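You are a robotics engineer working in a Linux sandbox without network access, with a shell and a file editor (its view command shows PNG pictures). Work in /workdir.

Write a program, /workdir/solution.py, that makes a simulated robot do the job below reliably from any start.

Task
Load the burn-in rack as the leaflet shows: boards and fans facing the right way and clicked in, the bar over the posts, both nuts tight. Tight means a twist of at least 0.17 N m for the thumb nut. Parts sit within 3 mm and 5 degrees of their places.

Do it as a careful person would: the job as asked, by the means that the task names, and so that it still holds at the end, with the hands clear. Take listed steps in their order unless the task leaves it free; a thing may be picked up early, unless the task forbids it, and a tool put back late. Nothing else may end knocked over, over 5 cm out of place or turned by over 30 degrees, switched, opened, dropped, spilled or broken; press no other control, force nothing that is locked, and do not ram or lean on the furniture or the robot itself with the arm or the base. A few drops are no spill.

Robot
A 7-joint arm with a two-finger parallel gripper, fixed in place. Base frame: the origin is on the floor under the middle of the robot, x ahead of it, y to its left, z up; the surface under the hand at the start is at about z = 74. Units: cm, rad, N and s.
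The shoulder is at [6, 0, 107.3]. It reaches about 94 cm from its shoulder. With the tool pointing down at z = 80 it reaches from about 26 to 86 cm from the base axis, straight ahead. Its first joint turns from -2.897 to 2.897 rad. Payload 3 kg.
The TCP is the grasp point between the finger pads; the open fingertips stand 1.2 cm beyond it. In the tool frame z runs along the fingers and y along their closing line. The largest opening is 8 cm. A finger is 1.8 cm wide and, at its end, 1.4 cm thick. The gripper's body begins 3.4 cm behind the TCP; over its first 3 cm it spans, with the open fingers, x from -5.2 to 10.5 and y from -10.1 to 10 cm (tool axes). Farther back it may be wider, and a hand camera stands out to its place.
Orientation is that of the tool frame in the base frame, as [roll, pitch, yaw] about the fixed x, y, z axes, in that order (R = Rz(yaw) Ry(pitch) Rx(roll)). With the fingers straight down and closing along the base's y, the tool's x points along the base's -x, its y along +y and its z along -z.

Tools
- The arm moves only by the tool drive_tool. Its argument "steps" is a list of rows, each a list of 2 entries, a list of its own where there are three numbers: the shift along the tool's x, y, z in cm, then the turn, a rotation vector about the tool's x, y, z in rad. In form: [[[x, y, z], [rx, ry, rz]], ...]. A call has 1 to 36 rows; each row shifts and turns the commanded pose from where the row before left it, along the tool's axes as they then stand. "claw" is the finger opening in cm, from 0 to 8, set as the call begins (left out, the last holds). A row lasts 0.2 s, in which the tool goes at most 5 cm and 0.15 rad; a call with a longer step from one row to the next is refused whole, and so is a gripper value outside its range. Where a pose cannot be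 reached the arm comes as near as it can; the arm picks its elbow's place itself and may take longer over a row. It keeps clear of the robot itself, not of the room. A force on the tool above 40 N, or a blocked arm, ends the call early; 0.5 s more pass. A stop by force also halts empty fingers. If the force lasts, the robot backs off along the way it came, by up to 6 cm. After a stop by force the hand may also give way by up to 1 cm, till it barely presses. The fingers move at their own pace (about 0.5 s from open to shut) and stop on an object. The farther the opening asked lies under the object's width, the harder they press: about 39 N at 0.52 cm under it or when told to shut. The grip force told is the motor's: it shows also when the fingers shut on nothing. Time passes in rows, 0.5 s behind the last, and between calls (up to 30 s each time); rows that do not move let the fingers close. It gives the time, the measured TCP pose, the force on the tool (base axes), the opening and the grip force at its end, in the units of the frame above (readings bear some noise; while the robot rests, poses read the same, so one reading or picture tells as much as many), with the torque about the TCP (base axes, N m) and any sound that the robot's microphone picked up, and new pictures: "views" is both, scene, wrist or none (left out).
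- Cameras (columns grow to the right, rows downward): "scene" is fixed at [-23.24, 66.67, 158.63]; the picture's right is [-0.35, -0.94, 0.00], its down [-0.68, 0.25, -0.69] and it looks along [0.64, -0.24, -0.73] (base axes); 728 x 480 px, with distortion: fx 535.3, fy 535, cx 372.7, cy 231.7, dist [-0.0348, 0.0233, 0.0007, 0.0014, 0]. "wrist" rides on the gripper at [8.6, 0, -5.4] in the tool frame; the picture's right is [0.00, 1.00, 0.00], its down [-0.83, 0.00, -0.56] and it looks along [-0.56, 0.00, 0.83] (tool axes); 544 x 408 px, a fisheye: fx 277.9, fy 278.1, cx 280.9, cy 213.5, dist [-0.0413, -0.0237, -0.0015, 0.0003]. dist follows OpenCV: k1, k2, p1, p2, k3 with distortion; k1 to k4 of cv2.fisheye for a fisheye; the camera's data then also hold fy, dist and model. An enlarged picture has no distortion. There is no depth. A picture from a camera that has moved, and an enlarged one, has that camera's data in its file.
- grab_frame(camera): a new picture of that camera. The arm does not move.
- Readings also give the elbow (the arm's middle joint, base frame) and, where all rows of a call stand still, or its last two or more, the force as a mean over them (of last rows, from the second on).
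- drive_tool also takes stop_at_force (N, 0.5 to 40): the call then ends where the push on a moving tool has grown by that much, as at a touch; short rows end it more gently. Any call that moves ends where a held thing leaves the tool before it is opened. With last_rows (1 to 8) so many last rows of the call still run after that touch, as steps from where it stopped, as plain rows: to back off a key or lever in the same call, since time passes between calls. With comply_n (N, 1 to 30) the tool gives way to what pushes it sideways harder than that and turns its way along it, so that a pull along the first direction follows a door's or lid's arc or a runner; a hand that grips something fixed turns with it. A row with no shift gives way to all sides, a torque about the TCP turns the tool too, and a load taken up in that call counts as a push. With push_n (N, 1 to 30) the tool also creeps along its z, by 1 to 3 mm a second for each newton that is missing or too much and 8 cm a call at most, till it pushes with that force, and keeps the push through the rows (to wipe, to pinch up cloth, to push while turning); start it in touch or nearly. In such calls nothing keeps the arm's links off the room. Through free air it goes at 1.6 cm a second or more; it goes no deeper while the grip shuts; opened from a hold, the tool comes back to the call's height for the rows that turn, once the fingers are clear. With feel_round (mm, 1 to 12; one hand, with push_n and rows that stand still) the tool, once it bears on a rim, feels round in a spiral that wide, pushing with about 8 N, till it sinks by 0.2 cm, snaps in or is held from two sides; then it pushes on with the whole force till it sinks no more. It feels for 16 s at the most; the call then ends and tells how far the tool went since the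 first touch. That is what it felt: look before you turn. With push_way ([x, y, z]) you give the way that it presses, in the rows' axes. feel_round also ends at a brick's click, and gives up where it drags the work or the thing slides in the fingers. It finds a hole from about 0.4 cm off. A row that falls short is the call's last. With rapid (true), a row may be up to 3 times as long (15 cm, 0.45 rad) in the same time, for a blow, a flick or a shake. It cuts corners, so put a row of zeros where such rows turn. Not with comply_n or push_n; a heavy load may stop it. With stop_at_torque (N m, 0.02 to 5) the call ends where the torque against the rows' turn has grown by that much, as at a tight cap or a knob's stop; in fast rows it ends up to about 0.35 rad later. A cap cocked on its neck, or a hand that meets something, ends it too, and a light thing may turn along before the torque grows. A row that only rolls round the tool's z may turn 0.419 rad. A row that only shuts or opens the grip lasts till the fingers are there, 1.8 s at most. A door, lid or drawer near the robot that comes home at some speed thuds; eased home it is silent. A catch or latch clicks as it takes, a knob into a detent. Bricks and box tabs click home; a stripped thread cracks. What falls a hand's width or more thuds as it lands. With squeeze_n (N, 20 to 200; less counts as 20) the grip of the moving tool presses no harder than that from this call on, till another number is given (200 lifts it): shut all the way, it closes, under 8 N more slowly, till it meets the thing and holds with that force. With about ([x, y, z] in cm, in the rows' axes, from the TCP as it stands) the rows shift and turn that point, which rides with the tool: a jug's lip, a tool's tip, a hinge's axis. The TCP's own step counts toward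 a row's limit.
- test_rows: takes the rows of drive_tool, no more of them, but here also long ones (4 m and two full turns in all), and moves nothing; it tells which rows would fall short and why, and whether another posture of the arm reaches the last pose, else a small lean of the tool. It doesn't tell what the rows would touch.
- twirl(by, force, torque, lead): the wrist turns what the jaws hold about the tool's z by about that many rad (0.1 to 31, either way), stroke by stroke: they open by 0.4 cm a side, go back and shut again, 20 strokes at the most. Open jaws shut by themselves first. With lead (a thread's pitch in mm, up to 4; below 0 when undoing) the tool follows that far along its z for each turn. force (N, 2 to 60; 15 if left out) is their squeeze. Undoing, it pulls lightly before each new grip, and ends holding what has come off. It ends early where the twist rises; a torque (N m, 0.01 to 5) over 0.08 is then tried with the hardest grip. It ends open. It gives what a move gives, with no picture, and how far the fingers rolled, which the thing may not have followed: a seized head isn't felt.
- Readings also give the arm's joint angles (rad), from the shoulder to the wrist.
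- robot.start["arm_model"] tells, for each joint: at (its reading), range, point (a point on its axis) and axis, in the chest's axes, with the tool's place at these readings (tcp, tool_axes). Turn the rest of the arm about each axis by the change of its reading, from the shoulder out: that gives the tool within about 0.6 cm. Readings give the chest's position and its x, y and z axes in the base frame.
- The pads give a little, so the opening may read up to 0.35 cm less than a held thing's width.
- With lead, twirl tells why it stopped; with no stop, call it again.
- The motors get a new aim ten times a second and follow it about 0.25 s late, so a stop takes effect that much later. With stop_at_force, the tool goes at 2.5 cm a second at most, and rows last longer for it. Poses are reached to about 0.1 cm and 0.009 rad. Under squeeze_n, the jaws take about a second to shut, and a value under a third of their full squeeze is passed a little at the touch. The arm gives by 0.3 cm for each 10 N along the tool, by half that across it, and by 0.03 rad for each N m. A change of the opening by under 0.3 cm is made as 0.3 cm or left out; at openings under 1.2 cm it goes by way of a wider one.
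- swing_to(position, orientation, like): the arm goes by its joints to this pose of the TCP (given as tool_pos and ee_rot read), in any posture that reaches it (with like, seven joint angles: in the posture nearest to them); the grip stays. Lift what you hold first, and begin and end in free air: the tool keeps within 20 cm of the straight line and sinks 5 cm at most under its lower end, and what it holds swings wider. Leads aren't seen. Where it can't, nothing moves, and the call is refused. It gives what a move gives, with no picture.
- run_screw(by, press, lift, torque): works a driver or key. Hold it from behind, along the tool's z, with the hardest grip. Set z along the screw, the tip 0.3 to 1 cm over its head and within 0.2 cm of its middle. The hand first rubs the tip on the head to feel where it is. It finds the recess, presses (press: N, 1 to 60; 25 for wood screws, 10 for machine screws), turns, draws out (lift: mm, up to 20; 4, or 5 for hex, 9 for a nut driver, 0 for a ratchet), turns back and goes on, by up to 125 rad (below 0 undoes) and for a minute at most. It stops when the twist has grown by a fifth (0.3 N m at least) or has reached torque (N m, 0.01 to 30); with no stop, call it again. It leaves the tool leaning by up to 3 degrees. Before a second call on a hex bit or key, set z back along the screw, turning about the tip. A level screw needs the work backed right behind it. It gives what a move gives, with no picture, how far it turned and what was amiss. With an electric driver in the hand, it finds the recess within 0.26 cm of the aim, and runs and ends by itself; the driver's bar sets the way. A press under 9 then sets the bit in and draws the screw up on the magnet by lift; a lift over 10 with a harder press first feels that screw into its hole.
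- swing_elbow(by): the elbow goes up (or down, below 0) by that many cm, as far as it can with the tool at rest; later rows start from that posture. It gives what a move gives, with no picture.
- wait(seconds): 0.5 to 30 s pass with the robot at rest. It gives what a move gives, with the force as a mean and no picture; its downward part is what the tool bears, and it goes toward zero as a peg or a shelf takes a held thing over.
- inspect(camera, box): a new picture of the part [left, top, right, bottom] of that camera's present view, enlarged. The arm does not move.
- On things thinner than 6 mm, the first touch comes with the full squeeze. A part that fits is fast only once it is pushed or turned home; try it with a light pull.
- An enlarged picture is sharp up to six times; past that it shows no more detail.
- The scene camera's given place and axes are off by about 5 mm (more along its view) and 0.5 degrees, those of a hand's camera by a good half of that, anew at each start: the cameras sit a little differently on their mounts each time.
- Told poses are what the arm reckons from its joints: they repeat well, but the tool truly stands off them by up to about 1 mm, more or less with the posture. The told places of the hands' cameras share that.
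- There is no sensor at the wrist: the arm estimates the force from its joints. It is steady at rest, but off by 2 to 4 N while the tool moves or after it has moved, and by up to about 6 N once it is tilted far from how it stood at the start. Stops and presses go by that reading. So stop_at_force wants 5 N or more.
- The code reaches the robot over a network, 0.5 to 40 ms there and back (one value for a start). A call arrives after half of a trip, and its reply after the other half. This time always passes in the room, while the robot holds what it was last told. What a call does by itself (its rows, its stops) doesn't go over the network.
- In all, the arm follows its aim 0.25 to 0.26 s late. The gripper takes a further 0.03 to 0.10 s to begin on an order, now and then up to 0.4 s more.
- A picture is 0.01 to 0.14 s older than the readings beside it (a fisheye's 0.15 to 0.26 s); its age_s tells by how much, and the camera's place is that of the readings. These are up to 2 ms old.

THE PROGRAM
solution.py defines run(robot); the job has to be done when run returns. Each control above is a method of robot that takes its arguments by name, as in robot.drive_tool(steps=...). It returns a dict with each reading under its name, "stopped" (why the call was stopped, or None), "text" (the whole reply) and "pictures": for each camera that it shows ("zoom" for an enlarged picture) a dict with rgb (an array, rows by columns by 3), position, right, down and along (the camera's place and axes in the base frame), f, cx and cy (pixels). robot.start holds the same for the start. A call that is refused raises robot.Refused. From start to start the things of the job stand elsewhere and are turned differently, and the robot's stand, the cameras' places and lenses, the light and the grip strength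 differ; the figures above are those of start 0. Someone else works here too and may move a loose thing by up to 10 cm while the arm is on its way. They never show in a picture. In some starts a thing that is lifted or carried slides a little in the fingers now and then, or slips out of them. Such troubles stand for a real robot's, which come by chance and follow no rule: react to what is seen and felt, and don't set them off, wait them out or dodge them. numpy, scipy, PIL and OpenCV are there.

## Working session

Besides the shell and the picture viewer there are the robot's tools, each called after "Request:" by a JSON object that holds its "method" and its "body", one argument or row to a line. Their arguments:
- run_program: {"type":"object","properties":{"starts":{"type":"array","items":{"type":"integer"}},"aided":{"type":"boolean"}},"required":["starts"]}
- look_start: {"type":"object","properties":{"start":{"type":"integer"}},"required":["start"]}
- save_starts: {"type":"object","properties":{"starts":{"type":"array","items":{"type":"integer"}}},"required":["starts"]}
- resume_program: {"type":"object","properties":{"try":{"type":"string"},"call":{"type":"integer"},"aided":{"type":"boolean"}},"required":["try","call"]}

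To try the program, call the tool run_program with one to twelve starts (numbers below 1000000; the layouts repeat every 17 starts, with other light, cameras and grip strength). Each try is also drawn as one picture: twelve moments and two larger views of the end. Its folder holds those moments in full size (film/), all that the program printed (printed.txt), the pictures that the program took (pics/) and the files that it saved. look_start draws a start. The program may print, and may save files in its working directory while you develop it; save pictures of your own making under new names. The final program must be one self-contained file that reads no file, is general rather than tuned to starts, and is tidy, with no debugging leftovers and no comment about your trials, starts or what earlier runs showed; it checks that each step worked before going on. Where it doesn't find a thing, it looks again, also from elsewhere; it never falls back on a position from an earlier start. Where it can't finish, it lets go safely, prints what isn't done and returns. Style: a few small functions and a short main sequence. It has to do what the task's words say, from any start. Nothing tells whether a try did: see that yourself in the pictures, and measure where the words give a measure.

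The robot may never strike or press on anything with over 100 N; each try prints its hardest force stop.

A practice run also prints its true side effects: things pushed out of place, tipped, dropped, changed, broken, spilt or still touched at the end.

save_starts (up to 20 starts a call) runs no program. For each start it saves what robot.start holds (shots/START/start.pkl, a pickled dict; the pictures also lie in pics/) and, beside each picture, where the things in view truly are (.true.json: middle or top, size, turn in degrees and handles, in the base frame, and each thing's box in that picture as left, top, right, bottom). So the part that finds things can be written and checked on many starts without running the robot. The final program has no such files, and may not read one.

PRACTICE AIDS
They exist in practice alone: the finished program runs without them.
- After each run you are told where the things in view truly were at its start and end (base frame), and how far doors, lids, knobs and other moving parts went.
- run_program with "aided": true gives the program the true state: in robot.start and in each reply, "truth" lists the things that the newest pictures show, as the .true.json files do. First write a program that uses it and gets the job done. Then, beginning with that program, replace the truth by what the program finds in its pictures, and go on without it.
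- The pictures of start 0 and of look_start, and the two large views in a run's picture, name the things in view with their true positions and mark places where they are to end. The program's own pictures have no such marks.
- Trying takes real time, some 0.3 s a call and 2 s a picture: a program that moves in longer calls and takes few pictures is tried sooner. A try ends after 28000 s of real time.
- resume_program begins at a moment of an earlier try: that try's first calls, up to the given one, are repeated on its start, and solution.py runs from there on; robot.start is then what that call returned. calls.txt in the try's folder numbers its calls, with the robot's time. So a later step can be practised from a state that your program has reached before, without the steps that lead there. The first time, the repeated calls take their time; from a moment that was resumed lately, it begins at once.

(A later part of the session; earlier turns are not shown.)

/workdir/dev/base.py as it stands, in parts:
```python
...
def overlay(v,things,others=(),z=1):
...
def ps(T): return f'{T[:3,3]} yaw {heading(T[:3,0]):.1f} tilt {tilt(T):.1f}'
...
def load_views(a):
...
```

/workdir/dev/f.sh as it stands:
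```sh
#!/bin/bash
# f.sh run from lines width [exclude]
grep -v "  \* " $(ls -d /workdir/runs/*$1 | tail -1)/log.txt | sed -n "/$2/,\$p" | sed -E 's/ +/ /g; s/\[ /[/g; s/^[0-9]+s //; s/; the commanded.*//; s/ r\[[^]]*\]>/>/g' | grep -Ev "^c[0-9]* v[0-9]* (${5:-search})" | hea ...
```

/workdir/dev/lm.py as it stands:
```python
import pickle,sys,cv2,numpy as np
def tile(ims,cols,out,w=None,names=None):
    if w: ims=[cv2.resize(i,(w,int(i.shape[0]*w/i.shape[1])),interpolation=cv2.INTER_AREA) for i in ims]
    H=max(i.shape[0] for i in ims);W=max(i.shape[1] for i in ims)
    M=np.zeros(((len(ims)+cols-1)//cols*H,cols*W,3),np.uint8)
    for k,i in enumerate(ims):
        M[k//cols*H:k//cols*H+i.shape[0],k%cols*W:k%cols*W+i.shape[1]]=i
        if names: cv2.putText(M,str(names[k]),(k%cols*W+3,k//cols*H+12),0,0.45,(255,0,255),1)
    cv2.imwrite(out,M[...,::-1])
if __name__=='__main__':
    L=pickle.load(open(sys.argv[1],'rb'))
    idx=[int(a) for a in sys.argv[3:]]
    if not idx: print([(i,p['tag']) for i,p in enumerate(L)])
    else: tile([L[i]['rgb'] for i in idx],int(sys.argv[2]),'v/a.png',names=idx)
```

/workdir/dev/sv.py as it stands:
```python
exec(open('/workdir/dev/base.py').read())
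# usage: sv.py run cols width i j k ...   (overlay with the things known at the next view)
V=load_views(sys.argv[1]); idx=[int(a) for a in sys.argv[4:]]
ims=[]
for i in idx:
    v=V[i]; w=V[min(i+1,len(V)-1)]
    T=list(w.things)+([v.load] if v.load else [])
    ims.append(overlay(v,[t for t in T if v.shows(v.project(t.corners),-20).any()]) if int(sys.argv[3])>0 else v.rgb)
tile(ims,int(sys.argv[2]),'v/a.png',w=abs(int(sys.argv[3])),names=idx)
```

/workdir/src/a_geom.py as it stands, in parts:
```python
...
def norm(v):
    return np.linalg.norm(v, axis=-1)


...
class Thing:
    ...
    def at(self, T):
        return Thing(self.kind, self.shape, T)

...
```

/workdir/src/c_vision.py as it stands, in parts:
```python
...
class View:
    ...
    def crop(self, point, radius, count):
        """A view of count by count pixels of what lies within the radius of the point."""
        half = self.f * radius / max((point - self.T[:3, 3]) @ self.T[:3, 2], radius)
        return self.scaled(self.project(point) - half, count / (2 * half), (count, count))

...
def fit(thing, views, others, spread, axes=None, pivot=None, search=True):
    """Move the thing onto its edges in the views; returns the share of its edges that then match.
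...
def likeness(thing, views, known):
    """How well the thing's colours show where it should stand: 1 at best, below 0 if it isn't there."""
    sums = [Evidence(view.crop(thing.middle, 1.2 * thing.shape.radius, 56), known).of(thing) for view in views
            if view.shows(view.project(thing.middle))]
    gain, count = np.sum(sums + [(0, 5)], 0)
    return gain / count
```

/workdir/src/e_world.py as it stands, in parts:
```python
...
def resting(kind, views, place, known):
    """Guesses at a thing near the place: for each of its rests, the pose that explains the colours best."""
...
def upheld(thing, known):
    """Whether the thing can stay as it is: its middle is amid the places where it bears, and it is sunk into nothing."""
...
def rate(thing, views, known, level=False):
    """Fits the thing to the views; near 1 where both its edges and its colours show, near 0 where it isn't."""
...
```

View /workdir/v/a.png

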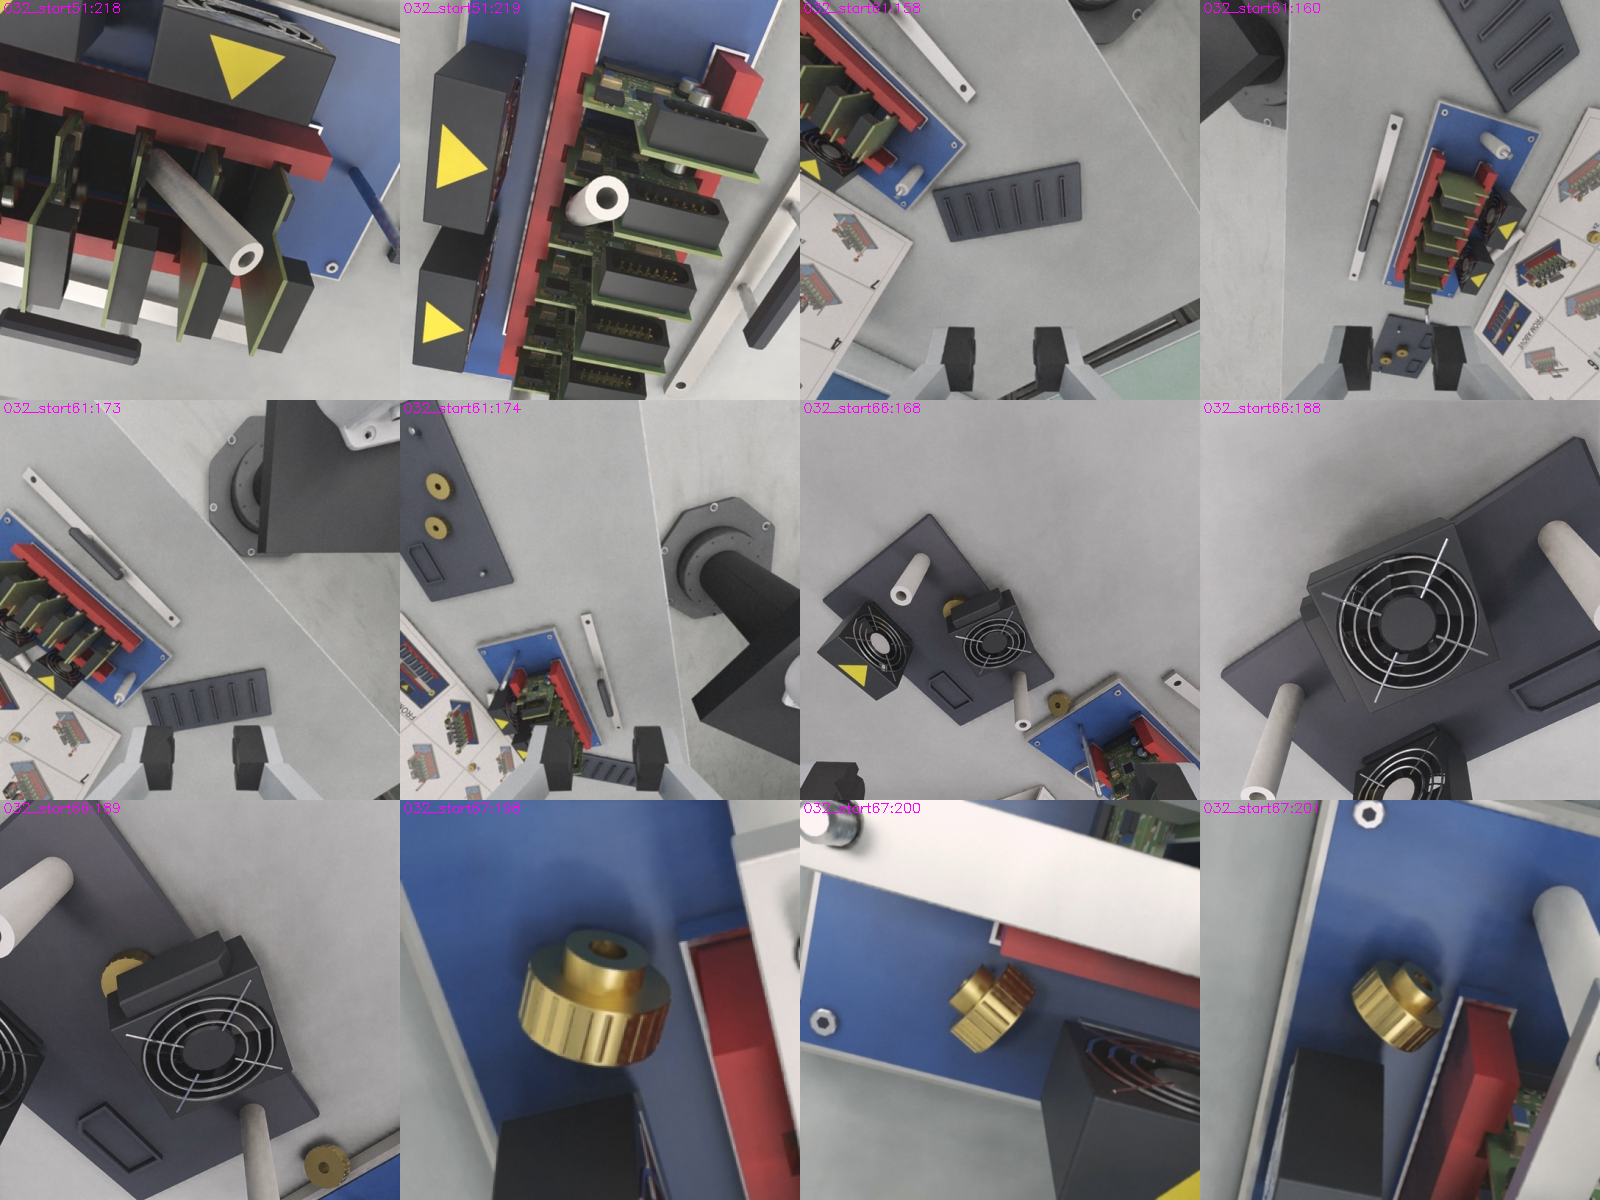

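```bash
cd /workdir && cat dev/off.py dev/t25.py dev/t26.py dev/base.py; python -c "import matplotlib" 
```

```text
exec(open('/workdir/dev/base.py').read())
class Fake:
    def __init__(s,start): s.start=start
def foot(run):
    d=pickle.load(open(f'/workdir/runs/{run}/cp0.pkl','rb')) if glob.glob(f'/workdir/runs/{run}/cp0.pkl') else None
    return ConvexHull(np.vstack([Thing(k,SHAPES[k],T).corners[:,:2] for k,T,_ in d['things'] if SHAPES[k].radius>8])).equations
def offline(run,cp,view=None):
    d=pickle.load(open(f'/workdir/runs/{run}/cp{cp}.pkl','rb')); cell=Cell(Fake(d['start']))
    cell.things=[Thing(k,SHAPES[k],T) for k,T,_ in d['things']]; cell.fixed=[t for t,(_,_,f) in zip(cell.things,d['things']) if f]
    cell.arm.mount_error,cell.arm.gain,cell.footprint,cell.headroom=d['err'],d['gain'],foot(run),0.0
    V=load_views(run)
    if view is not None:
        v=V[view]; n=[t.middle for t in cell.fixed]; cell.things=list(v.things); cell.fixed=[t for t in cell.things if min(norm(t.middle-m) for m in n)<1e-3]
        cell.arm.T=v.tool; cell.arm.opening=round(v.blind[0].shape.solids[2][0][:,1].min()*2,1); cell.load=v.load and v.load.at(inv(v.tool)@v.load.T)
    cell.rack,cell.leaflet=cell.things[:2]
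    return cell,V
exec(open('/workdir/dev/off.py').read())
# low ways: t25 run step...
def draw(cell,paths,name):
    R=Relief(cell.things,cell.rack.middle); im=cv2.cvtColor(np.uint8(255-np.clip((R.heights.reshape(600,600)-74)*18+(R.heights.reshape(600,600)>74.1)*30,0,220)),cv2.COLOR_GRAY2RGB)
    g=np.mgrid[:600,:600].reshape(2,-1).T*.3+R.corner; im[(abs(cell.overhang(g))<.2).reshape(600,600)]=(0,160,255)
    im=cv2.resize(im,None,fx=2,fy=2,interpolation=cv2.INTER_NEAREST)
    for P in paths:
        for p in P: 
            q=(p[:2]-R.corner)/.15; h=np.clip((p[2]-74)/13,0,1); cv2.circle(im,(int(q[1]),int(q[0])),3,(int(255*h),int(200*(1-h)),0),-1)
    return im[300:900,300:900][::-1,::-1].copy()
if __name__=='__main__':
    ims=[];names=[]
    for a in sys.argv[1:]:
        run,i=a.split(':'); i=int(i); cell,V=offline(run,i); step=JOB[i]
        part=[t for t in cell.besides(*cell.fixed) if t.kind==step.kind][-1]
        grasp,place,final=plan(cell,part,cell.rack.T@step.seat,step.run+step.entry+2,0 if step.run else 25)
        cell.things.remove(part); cell.arm.T=raised(part.T@grasp.T,2); cell.arm.opening=grasp.width; cell.load=part.at(inv(grasp.T))
        goal=raised(place,step.run+step.entry+2 if final else 2.5)@grasp.T; t0=time.time(); way=cell.low_way(goal); t1=time.time(); ok=cell.passable(way,cell.leeway(goal))
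        L=[cell.load.at(T@cell.load.T) for T in way]; P=[(*l.middle[:2],l.low[2]) for l in L]
        print(a,step.kind,final,ok,len(way),f'{t1-t0:.1f}s',' '.join(f'{p[2]-74:.0f}' for p in P[::3]))
        if not ok: W,wr=cell.arm.reaches(way,0.03); print("  leeway",cell.leeway(goal),[(k,bool(W[k]),round(float(c),2),min(cell.things,key=lambda t:cell.clearance(T,cell.arm.opening,[t],wr[k],cell.load)).kind) for k,T in enumerate(way) for c in [cell.clearance(T,cell.arm.opening,cell.things,wr[k],cell.load)] if c<=cell.leeway(goal) or not W[k]][:6])
        ims.append(draw(cell,[np.array(P)],a)); names.append(a)
    tile(ims,4,'v/a.png',w=400,names=names)
exec(open('/workdir/dev/t25.py').read().split("if __name__")[0])
ims=[];names=[]
for a in sys.argv[1:]:
    run,cp,vi=a.split(':'); cell,V=offline(run,int(cp),int(vi)+1); v=V[int(vi)]; step=JOB[int(cp)]; cell.load=None
    part=min((t for t in cell.besides(*cell.fixed) if t.kind==step.kind),key=lambda t:norm(v.project(t.middle)-v.size/2))
    t0=time.time(); here=holds(cell,part,cell.besides(part),skews=(0,-20,20,-40,40) if 60<tilt(part.T)<120 else (0,)); t1=time.time()
    try:
        T,move=plan_drag(cell,part); p2=part.at(move@part.T); after=holds(cell,p2,cell.besides(part),skews=(0,-20,20,-40,40) if 60<tilt(part.T)<120 else (0,))
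        msg=f'drag {move[:2,3]} lean {tilt(T@DOWN):.0f} at {apply(inv(part.T),T[:3,3])} then {len(after)}'; P=[np.linspace(T[:3,3],(move@T)[:3,3],12)]
    except Trouble as t: msg=str(t); P=[]
    print(a,'holds',list(here)[:3],f'{t1-t0:.0f}s',msg,f'{time.time()-t1:.0f}s'); ims.append(draw(cell,P,a)); names.append(a)
tile(ims,4,'v/a.png',w=400,names=names)
import pickle,sys,time,json,glob
sys.path.insert(0,'/workdir/dev')
for f in sorted(glob.glob('/workdir/src/[a-y]_*.py')): exec(compile(open(f).read(),f,'exec'))
from lm import tile
np.set_printoptions(precision=2,suppress=True,linewidth=170)
def trace(*a): print(*a)
def watchdog(): pass
def told(p):
    T=np.eye(4); T[:3,:3]=Rotation.from_matrix(np.c_[p['right'],p['down'],p['along']]).as_matrix(); T[:3,3]=p['position']; return T
def mkview(p,H=np.eye(4)):
    rgb=p['rgb']
    if p.get('model')=='radial':
        K=np.array([[p['f'],0,p['cx']],[0,p['fy'],p['cy']],[0,0,1]]); rgb=cv2.undistort(rgb,K,p['dist'])
    return View(rgb,p['f'],(p['cx'],p['cy']),told(p)@H)
def overlay(v,things,others=(),z=1):
    im=cv2.resize(v.rgb,None,fx=z,fy=z,interpolation=cv2.INTER_CUBIC)
    for t in things:
        o=Outline(v,t,[x for x in list(things)+list(others) if x is not t],0.2,most=1500)
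        if not len(o.index): continue
        off,cl=o.peaks(1.5)
        for p,a,c in zip(o.pixels,off,cl):
            cv2.circle(im,tuple(np.rint((p+.5)*z-.5).astype(int).tolist()),0 if o.scale*z<12 else 1,(0,255,0) if abs(a)<1.3 and c>.3 else (255,0,255),-1)
    return im
def ps(T): return f'{T[:3,3]} yaw {heading(T[:3,0]):.1f} tilt {tilt(T):.1f}'
KINDS={'card guide':'guide','spacer sleeve':'sleeve','hold-down bar':'bar','burn-in board':'board','cooling fan':'fan','thumb nut':'nut','fittings holder':'holder'}
def true_things(truth):
    out=[]
    for t in (truth['things'] if isinstance(truth,dict) else truth):
        k=KINDS.get(t['name'])
        if k:
            th=Thing(k,SHAPES[k],pose(t['centre'])@rot('z',t['yaw']+(180 if k=='guide' else 0))@pose(-SHAPES[k].middle)); th.tilt=t['tilt']
            if k=='board': th.T=pose(t['centre'])@rot('z',t['yaw'])@rot('y',4)@pose(-SHAPES[k].middle)
            if k=='holder': th.T[2,3]=74
            out.append(th)
    return out
def survey_views(s):
    L,truth,mount=pickle.load(open(glob.glob(f'/workdir/runs/01[12]_start{s}/log.pkl')[0],'rb'))
    g=white_balance(L[0]['rgb']); V=[]
    for p in L:
        v=mkview(p); v.own=white_balance(v.rgb)/g; v.rgb=balanced(v.rgb,g); v.blind=[Thing('hand',blind_shape(8.0),p['T'])]; v.tag=p['tag']; V.append(v)
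    TT=true_things(truth)
    if not any(t.kind=='holder' for t in TT): TT+=[t for t in true_things(L[-2]['truth']) if t.kind=='holder']
    return V,TT
def scene_view(s):
    d=pickle.load(open(f'/workdir/shots/{s}/start.pkl','rb')); v=mkview(d['pictures']['scene']); v.rgb=balanced(v.rgb,white_balance(v.rgb)); return v
def rundir(a): return sorted(glob.glob(f'/workdir/runs/*_start{a}'))[-1] if str(a).isdigit() else '/workdir/runs/'+a
def load_views(a):
    V=[]
    with open(rundir(a)+'/views.pkl','rb') as f:
        while True:
            try: d=pickle.load(f)
            except EOFError: break
            v=View(cv2.imdecode(d['jpg'],1),d['f'],d['centre'],d['T'],[Thing('hand',blind_shape(round(d['opening'],1)),d['tool'])])
            v.tool=d['tool']; v.things=[Thing(k,SHAPES[k],T) for k,T in d['things']]; v.load=d['load'] and Thing(d['load'][0],SHAPES[d['load'][0]],d['tool']@d['load'][1]); V.append(v)
    return V
def truth0(s):
    out={}
    for c in ('scene','wrist'):
        for t in true_things(json.load(open(f'/workdir/shots/{s%17}/pics/000_{c}.true.json'))): out[(t.kind,*t.middle.round(1))]=t
    return list(out.values())Traceback (most recent call last):
  File "<string>", line 1, in <module>
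    import matplotlib
ModuleNotFoundError: No module named 'matplotlib'
```

```bash
cd /workdir && python dev/t25.py 031_start34:{10,11,13,14} 031_start39:{10,11,13,14} 031_start46:{10,11,13,14} 032_start61:{10,11} 031_start37:{13,14} | cut -c1-150
```

```text
031_start34:10 sleeve True True 56 1.2s 4 4 2 2 2 2 3 3 4 6 9 9 9 9 9 10 10 11 12
031_start34:11 sleeve True True 57 0.9s 4 4 2 2 2 2 2 2 2 2 2 2 2 2 2 3 5 9 12
031_start34:13 nut False True 46 1.1s 2 2 2 2 2 2 2 2 2 2 2 2 2 2 2 2
031_start34:14 nut True True 43 1.1s 2 2 2 2 2 2 3 5 7 10 11 11 12 12 12
031_start39:10 sleeve True True 71 1.7s 4 4 4 4 3 3 3 3 3 2 2 2 2 2 2 2 2 2 2 3 3 6 10 12
031_start39:11 sleeve True True 63 1.3s 4 4 4 4 2 2 2 2 2 2 2 2 2 2 2 2 2 2 5 6 12
031_start39:13 nut True True 64 1.5s 3 3 2 2 2 2 2 2 6 8 8 8 8 8 8 8 8 11 11 12 12 12
031_start39:14 nut True True 54 1.3s 2 2 2 2 2 2 2 3 3 3 3 2 2 2 5 7 10 12
031_start46:10 sleeve True True 61 1.4s 4 4 2 2 2 2 3 3 3 3 3 3 3 3 3 3 3 4 6 12 12
031_start46:11 sleeve True True 58 1.7s 4 2 2 2 2 2 2 2 2 2 2 2 2 2 2 2 3 6 12 12
031_start46:13 nut True True 78 1.7s 2 2 2 2 2 2 2 2 2 2 2 4 7 7 9 10 10 10 10 10 10 10 10 10 10 12
031_start46:14 nut True True 49 1.4s 2 2 2 2 2 2 2 2 2 2 2 3 6 9 10 12 12
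032_start61:10 sleeve True True 59 1.5s 3 3 2 2 2 2 2 2 3 4 5 5 7 8 8 8 9 9 9 12Traceback (most recent call last):
  File "/workdir/dev/t25.py", line 15, in <module>
    part=[t for t in cell.besides(*cell.fixed) if t.kind==step.kind][-1]
         ~~~~~~~~~~~~~~~~~~~~~~~~~~~~~~~~~~~~~~~~~~~~~~~~~~~~~~~~~~~^^^^
IndexError: list index out of range
```

View /workdir/v/a.png

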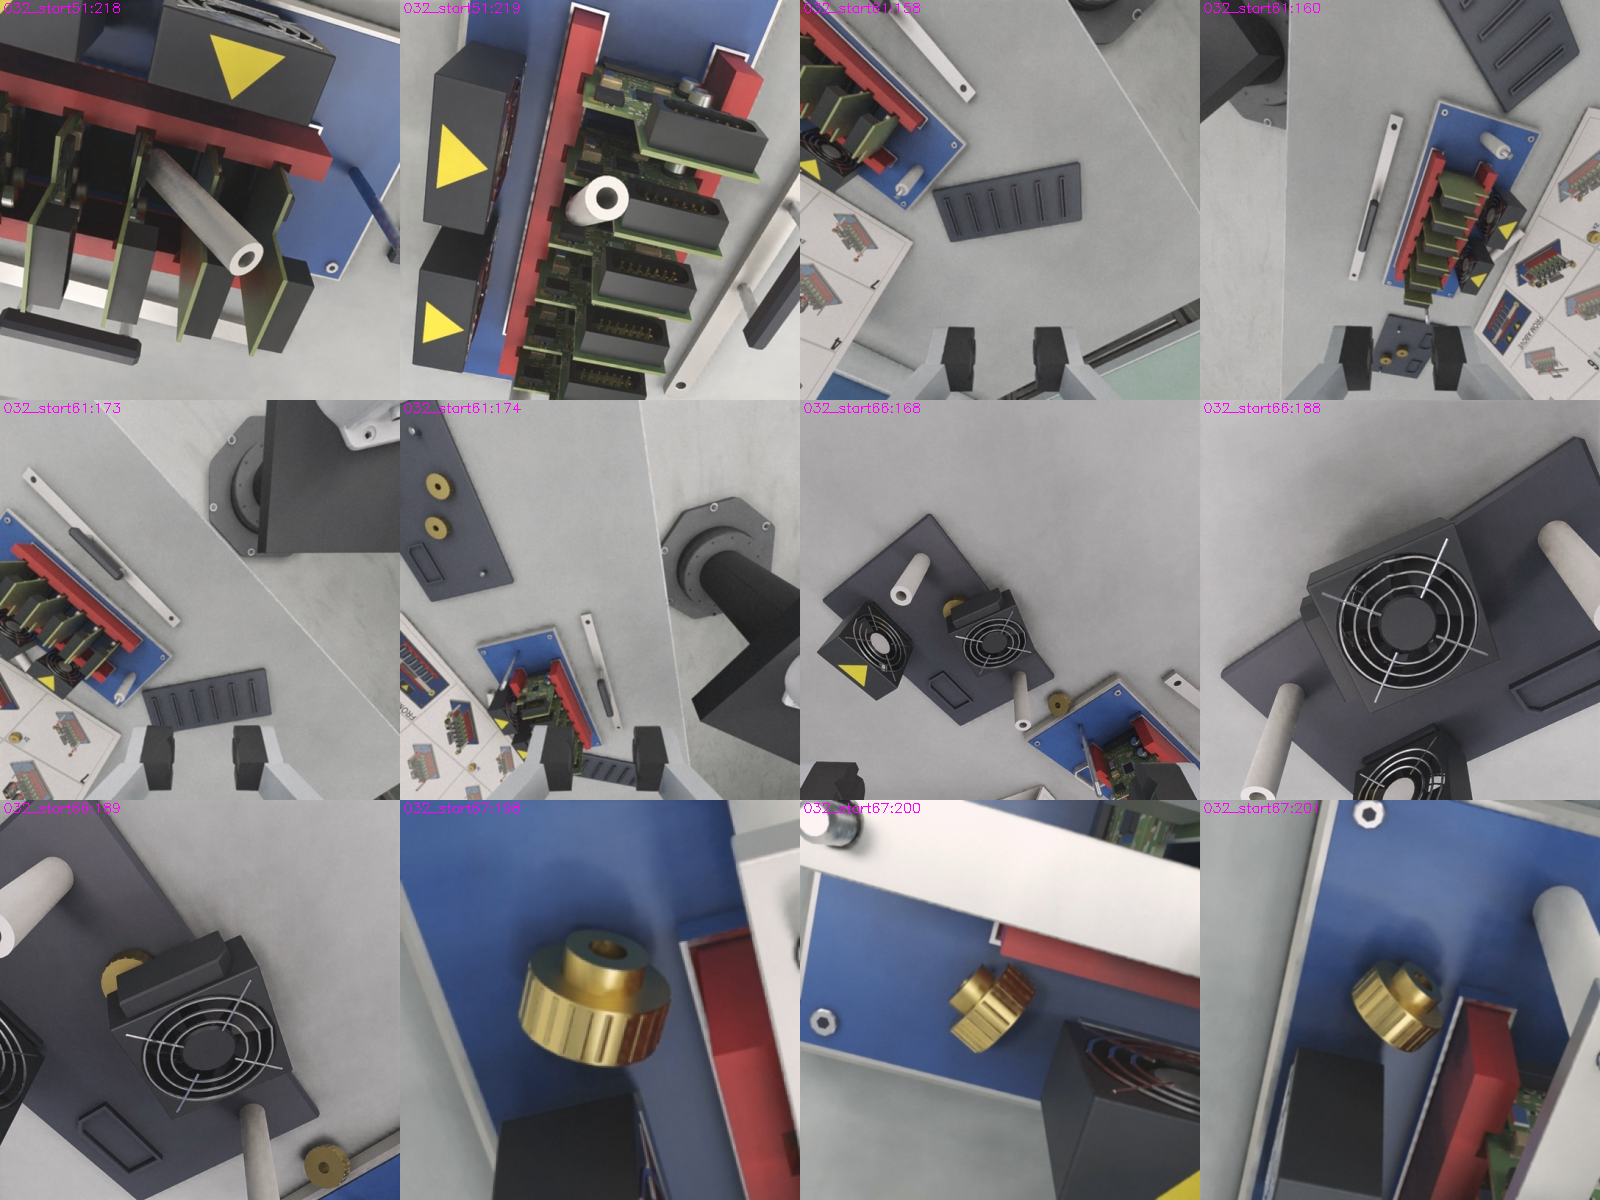

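```bash
cd /workdir && python dev/t25.py 031_start34:{10,11,13,14} 031_start39:{10,11,13,14} 031_start46:{10,11,13,14} 032_start61:10 031_start37:{10,13,14} >/dev/null
```

```text
(no output)
```

View /workdir/v/a.png

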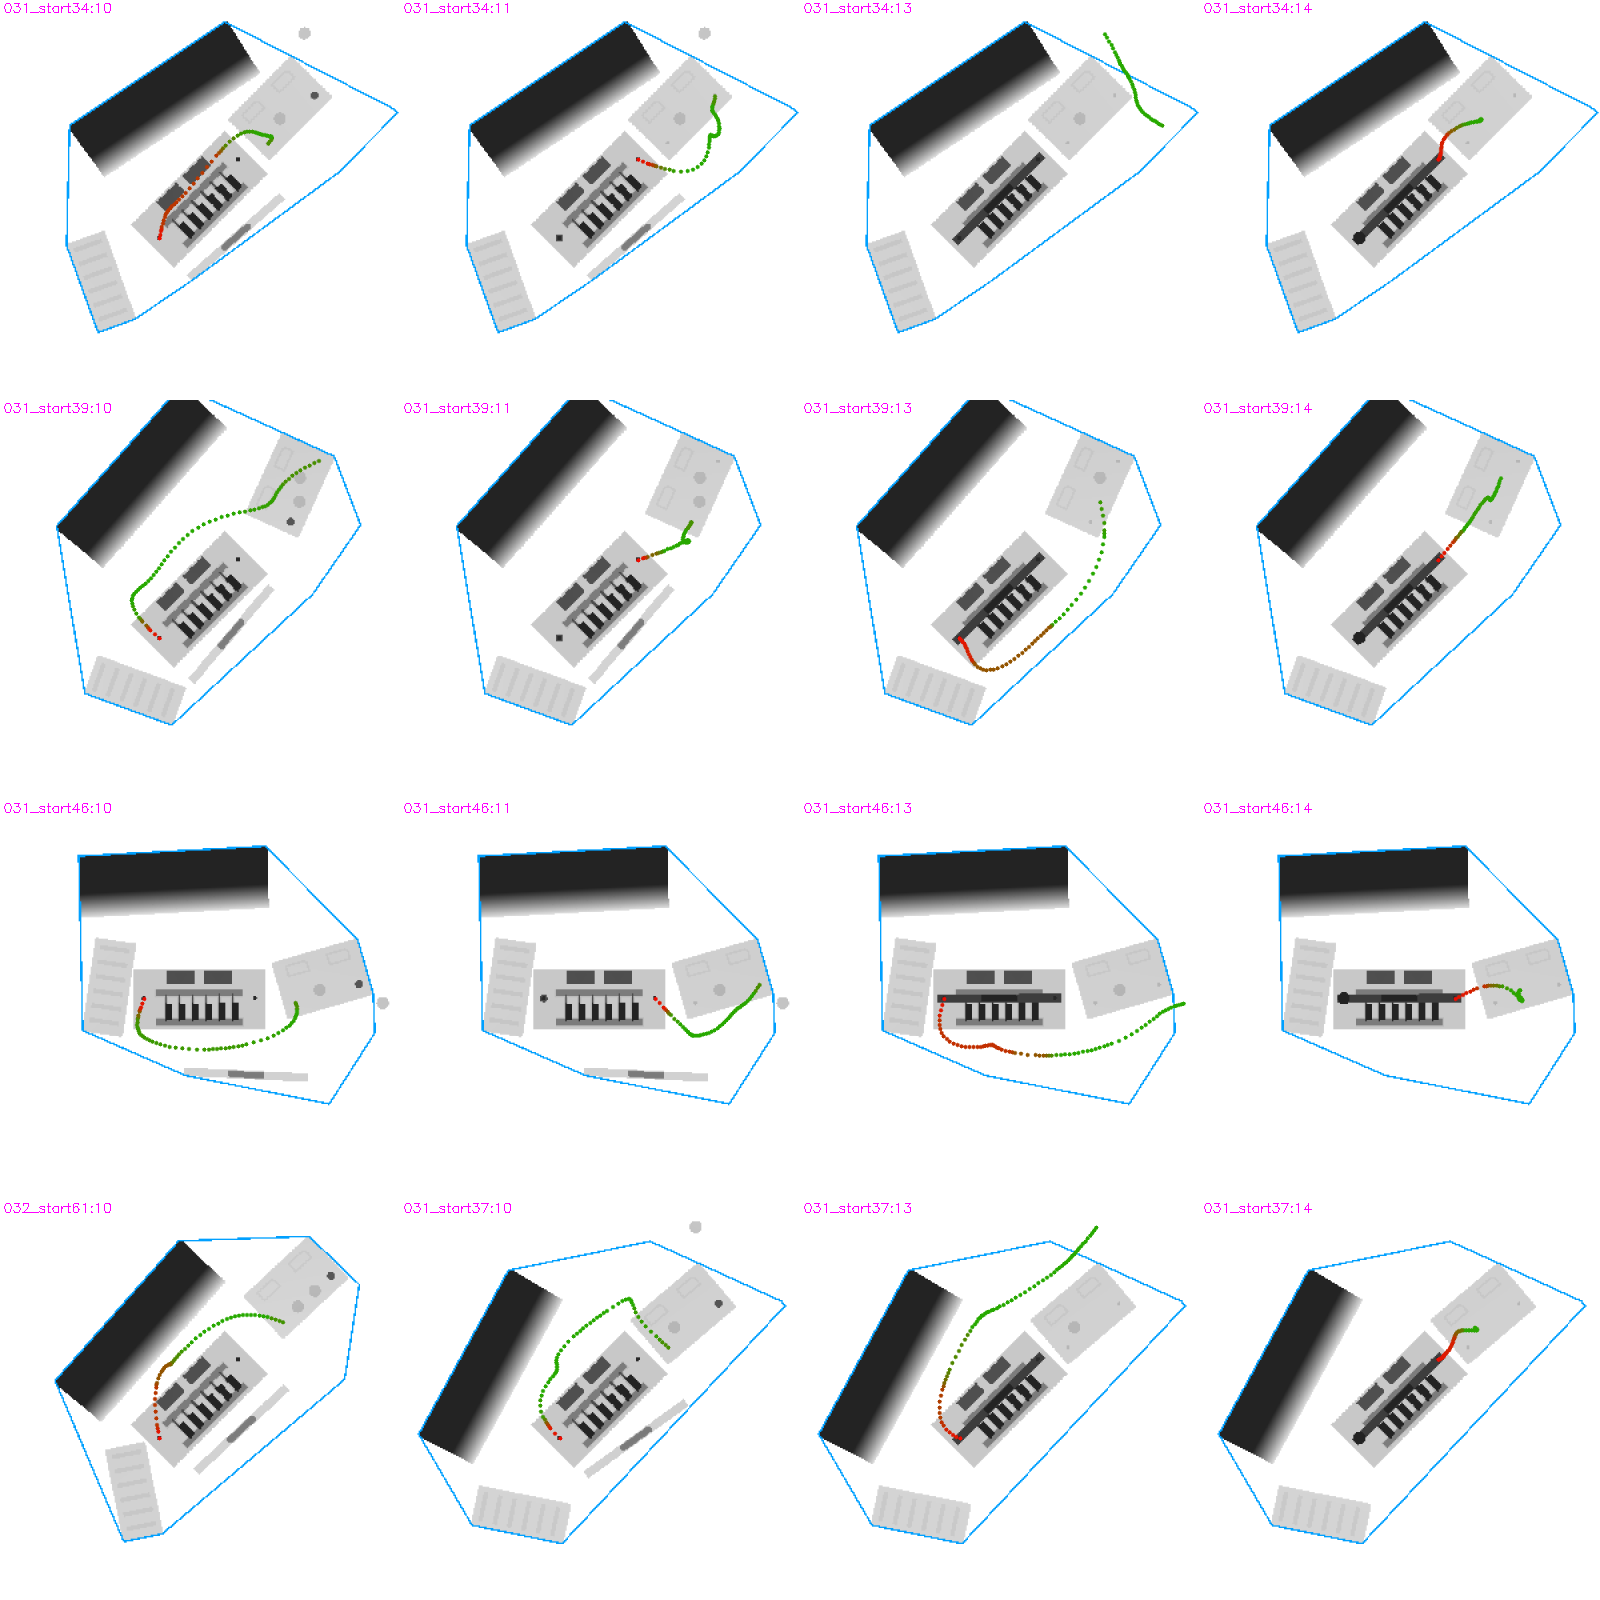

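```bash
cd /workdir && dev/f.sh 032_start61 "===== sleeve 10" 14 190 "joints|load|hover"; python dev/sv.py 032_start61 3 520 127 128 129 130 131 132; cat dev/t24.py
```

```text
c643 v123 ===== sleeve 10
c650 v125 size_up sleeve<[62.84 12.56 78.32] yaw -1.5 tilt 0.1> [0.83 0.88] [-0. 0.04 0.09]
c650 v125 plan sleeve (0, 1, 0) 0 True <[36.67 40.19 75.36]> lean 0.06 0.02
c672 v127 INJECT sleeve at [4.55 12.68 6.17]
c672 v127 TROUBLE injected
c686 v130 search sleeve [0.35@54,37/90 0.12@36,52/1 0.11@60,38/2 0.10@61,42/48 0.07@37,39/1]
c707 v136 gone nut<[66.19 8.99 75.52] yaw -0.8 tilt 1.2> -0.36
c707 v136 search nut [0.75@69,10/2 0.52@69,10/92 0.47@69,10/43]
c707 v136 search sleeve [0.35@54,37/90 0.33@60,36/90 0.18@56,43/1 0.10@61,42/48 0.05@59,43/36]
c752 v148 search sleeve [0.35@54,37/90 0.33@60,36/90 0.28@70,28/91 0.18@56,43/1 0.10@61,42/48]
c752 v148 surveyed [nut<[69.09 9.74 75.51] yaw -1.1 tilt 1.9>] missing [sleeve]
c760 v150 size_up sleeve<[73.09 1.59 78.34] yaw 5.2 tilt 0.0> [0.84 0.87] [-0.03 0.03 0.11]
c760 v150 plan sleeve (0, 1, 0) 0 True <[36.67 40.19 75.36]> lean 0.03 0.02
c783 v154 aim 0.71 <[-0.02 -0.05 0.03]> off <[-0.05 0.07 10.79]>
exec(open('/workdir/dev/base.py').read())
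# t24 run kind v1,v2,..  : search among these views for the one unexplained thing
def case(run,kind,idx):
    V=load_views(run); views=[V[i] for i in idx]; known=views[0].things; mid=views[0].on_level(views[0].size/2,75)
    c=[t for t in known if t.kind==kind and norm((t.middle-mid)[:2])<3.5]
    known=[t for t in known if t not in c[-1:]]
    t0=time.time(); P=patches(kind,views,mid,15,known); t=search(kind,views,P,known)
    print(run,idx,t and ps(t.T),f'{time.time()-t0:.0f}s')
    return overlay(views[0],[t] if t else [],known)
if __name__=='__main__':
    ims=[case(*a.split(':')[:2],[int(x) for x in a.split(':')[2].split(',')]) for a in sys.argv[1:]]
    tile(ims,4,'v/a.png',w=400)
```

View /workdir/v/a.png

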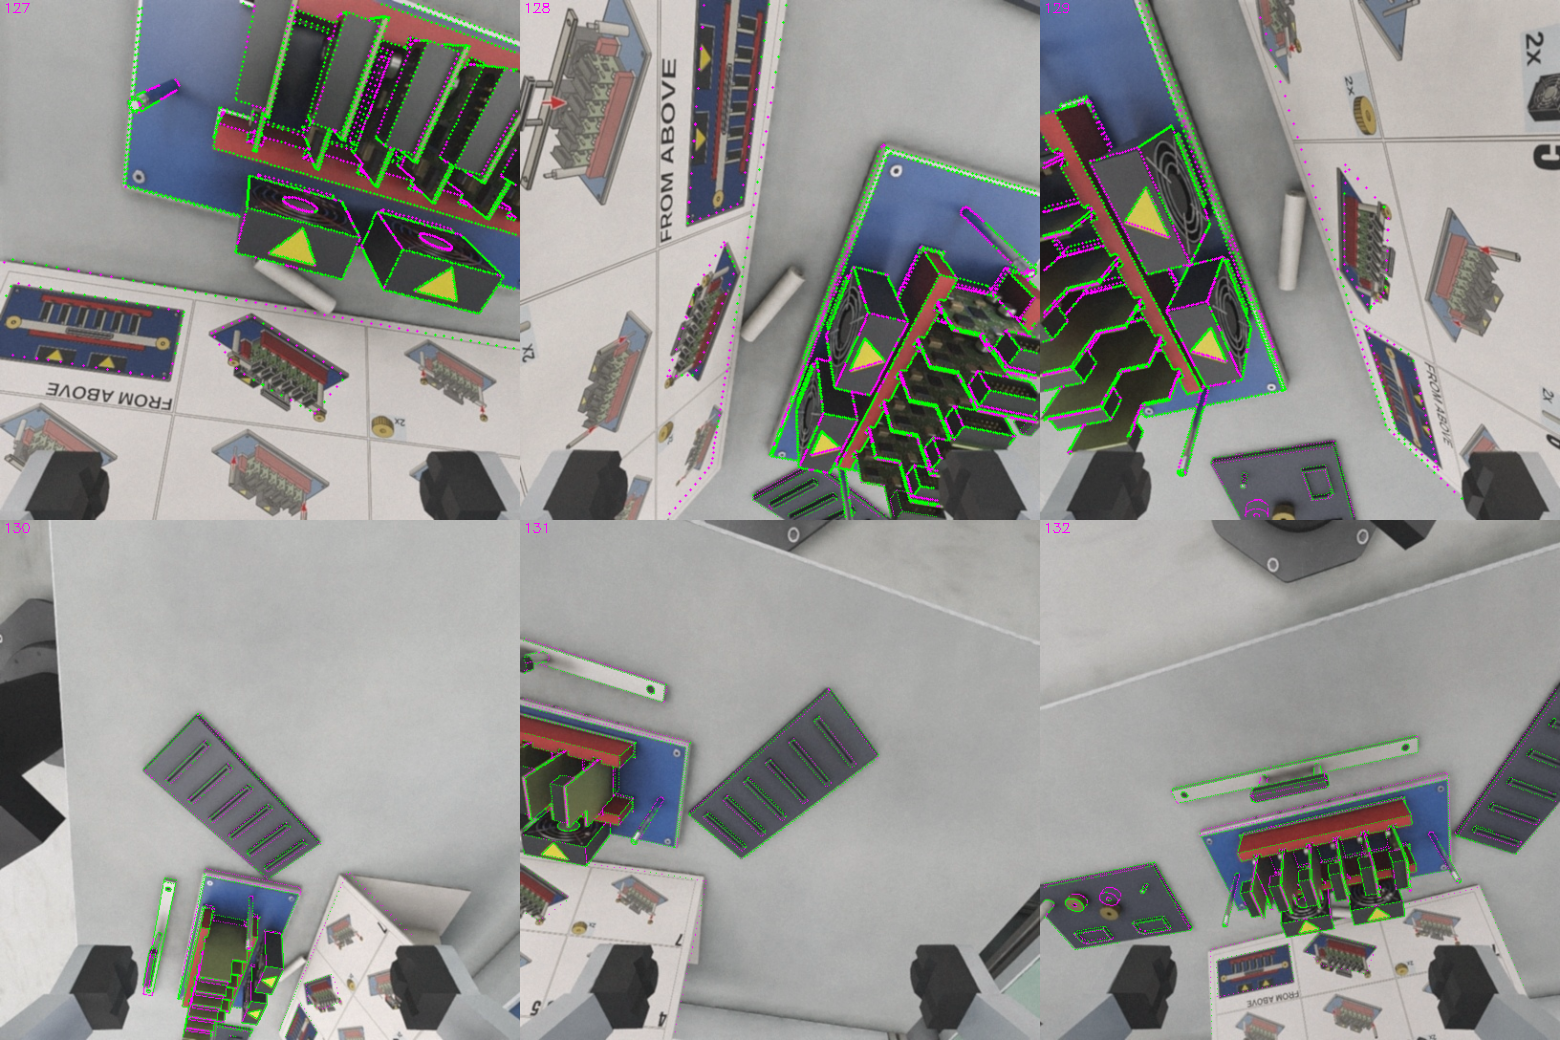

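```bash
cd /workdir && cat > dev/t28.py <<'EOF'
exec(open('/workdir/dev/base.py').read())
def case(run,kind,idx,place):
    V=load_views(run); views=[V[i] for i in idx]; known=[t for t in views[0].things if not (t.kind==kind and norm(t.middle-place)<3)]
    R=resting(kind,views,np.array(place),known); out=[]
    for t in R:
        r=rate(t,views,known); sh=fit(t.at(t.T),views,known,[.1,.1,.1,1,1,1],search=False)
        print(ps(t.T),t.middle,f'rate {r:.2f} share {sh:.2f} like {likeness(t,views,known):.2f}',upheld(t,known),[round(likeness(t,[v],known),2) for v in views]); out.append((r,t))
    t=max(out,key=lambda o:o[0])[1]
    return [overlay(v.crop(t.middle,2*t.shape.radius,400),[t],known) for v in views[:3]]
ims=case('032_start61','sleeve',[127,128,129],(54.3,37.5,74.7))+case('032_start66','fan',[186,187,188,189],(68,26.8,77))
tile(ims,3,'v/a.png',w=400)
EOF
python dev/t28.py
```

```text
[52.87 40.54 74.72] yaw 23.7 tilt 90.1 [54.26 37.38 74.71] rate 0.35 share 0.54 like -0.01 True [np.float64(-0.06), np.float64(0.02), np.float64(0.01)]
[65.27 25.04 75.81] yaw -59.1 tilt 87.7 [68.16 26.77 75.95] rate 0.23 share 0.22 like 0.26 True [np.float64(0.31), np.float64(0.28), np.float64(0.18), np.float64(0.26)]
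[65.22 25.01 76.23] yaw 121.1 tilt 92.2 [68.11 26.75 76.09] rate 0.31 share 0.23 like 0.46 True [np.float64(0.51), np.float64(0.5), np.float64(0.37), np.float64(0.45)]
[66.56 30.33 75.74] yaw -155.3 tilt 89.2 [67.97 27.27 75.8 ] rate 0.22 share 0.23 like 0.22 True [np.float64(0.21), np.float64(0.27), np.float64(0.21), np.float64(0.19)]
[71.93 28.41 75.77] yaw 113.5 tilt 87.5 [68.84 27.07 75.93] rate 0.20 share 0.24 like 0.13 True [np.float64(0.15), np.float64(0.1), np.float64(0.1), np.float64(0.15)]
[70.42 23.74 76.  ] yaw 31.2 tilt 91.1 [68.68 26.63 75.94] rate 0.20 share 0.22 like 0.18 True [np.float64(0.2), np.float64(0.16), np.float64(0.16), np.float64(0.2)]
[65.97 24.2  77.51] yaw -176.3 tilt 83.9 [69.21 25.08 77.87] rate 0.30 share 0.29 like 0.34 True [np.float64(0.47), np.float64(0.2), np.float64(0.15), np.float64(0.43)]
[65.68 24.6  77.84] yaw 18.4 tilt 87.2 [68.9  25.61 78.  ] rate 0.26 share 0.25 like 0.30 True [np.float64(0.31), np.float64(0.31), np.float64(0.26), np.float64(0.29)]
[67.06 23.42 76.9 ] yaw 147.1 tilt 88.6 [66.78 26.78 76.98] rate 0.28 share 0.22 like 0.40 True [np.float64(0.48), np.float64(0.35), np.float64(0.33), np.float64(0.44)]
[66.95 24.05 77.18] yaw 63.2 tilt 90.7 [66.33 27.37 77.14] rate 0.27 share 0.24 like 0.32 True [np.float64(0.34), np.float64(0.32), np.float64(0.26), np.float64(0.34)]
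[65.09 25.18 76.25] yaw 119.9 tilt 92.1 [68.02 26.86 76.12] rate 0.30 share 0.23 like 0.45 True [np.float64(0.5), np.float64(0.5), np.float64(0.37), np.float64(0.42)]
[64.84 25.25 76.03] yaw -64.0 tilt 91.8 [67.87 26.73 75.94] rate 0.21 share 0.21 like 0.18 True [np.float64(0.23), np.float64(0.23), np.float64(0.1), np.float64(0.16)]
[69.96 23.39 76.25] yaw -157.4 tilt 92.8 [68.66 26.5  76.08] rate 0.36 share 0.34 like 0.43 True [np.float64(0.4), np.float64(0.45), np.float64(0.43), np.float64(0.41)]
[71.95 28.54 75.55] yaw -66.0 tilt 86.7 [68.87 27.16 75.74] rate 0.31 share 0.30 like 0.34 True [np.float64(0.36), np.float64(0.31), np.float64(0.31), np.float64(0.37)]
[66.83 29.63 76.04] yaw 25.1 tilt 92.8 [68.25 26.57 75.87] rate 0.27 share 0.22 like 0.36 True [np.float64(0.4), np.float64(0.37), np.float64(0.28), np.float64(0.36)]
```

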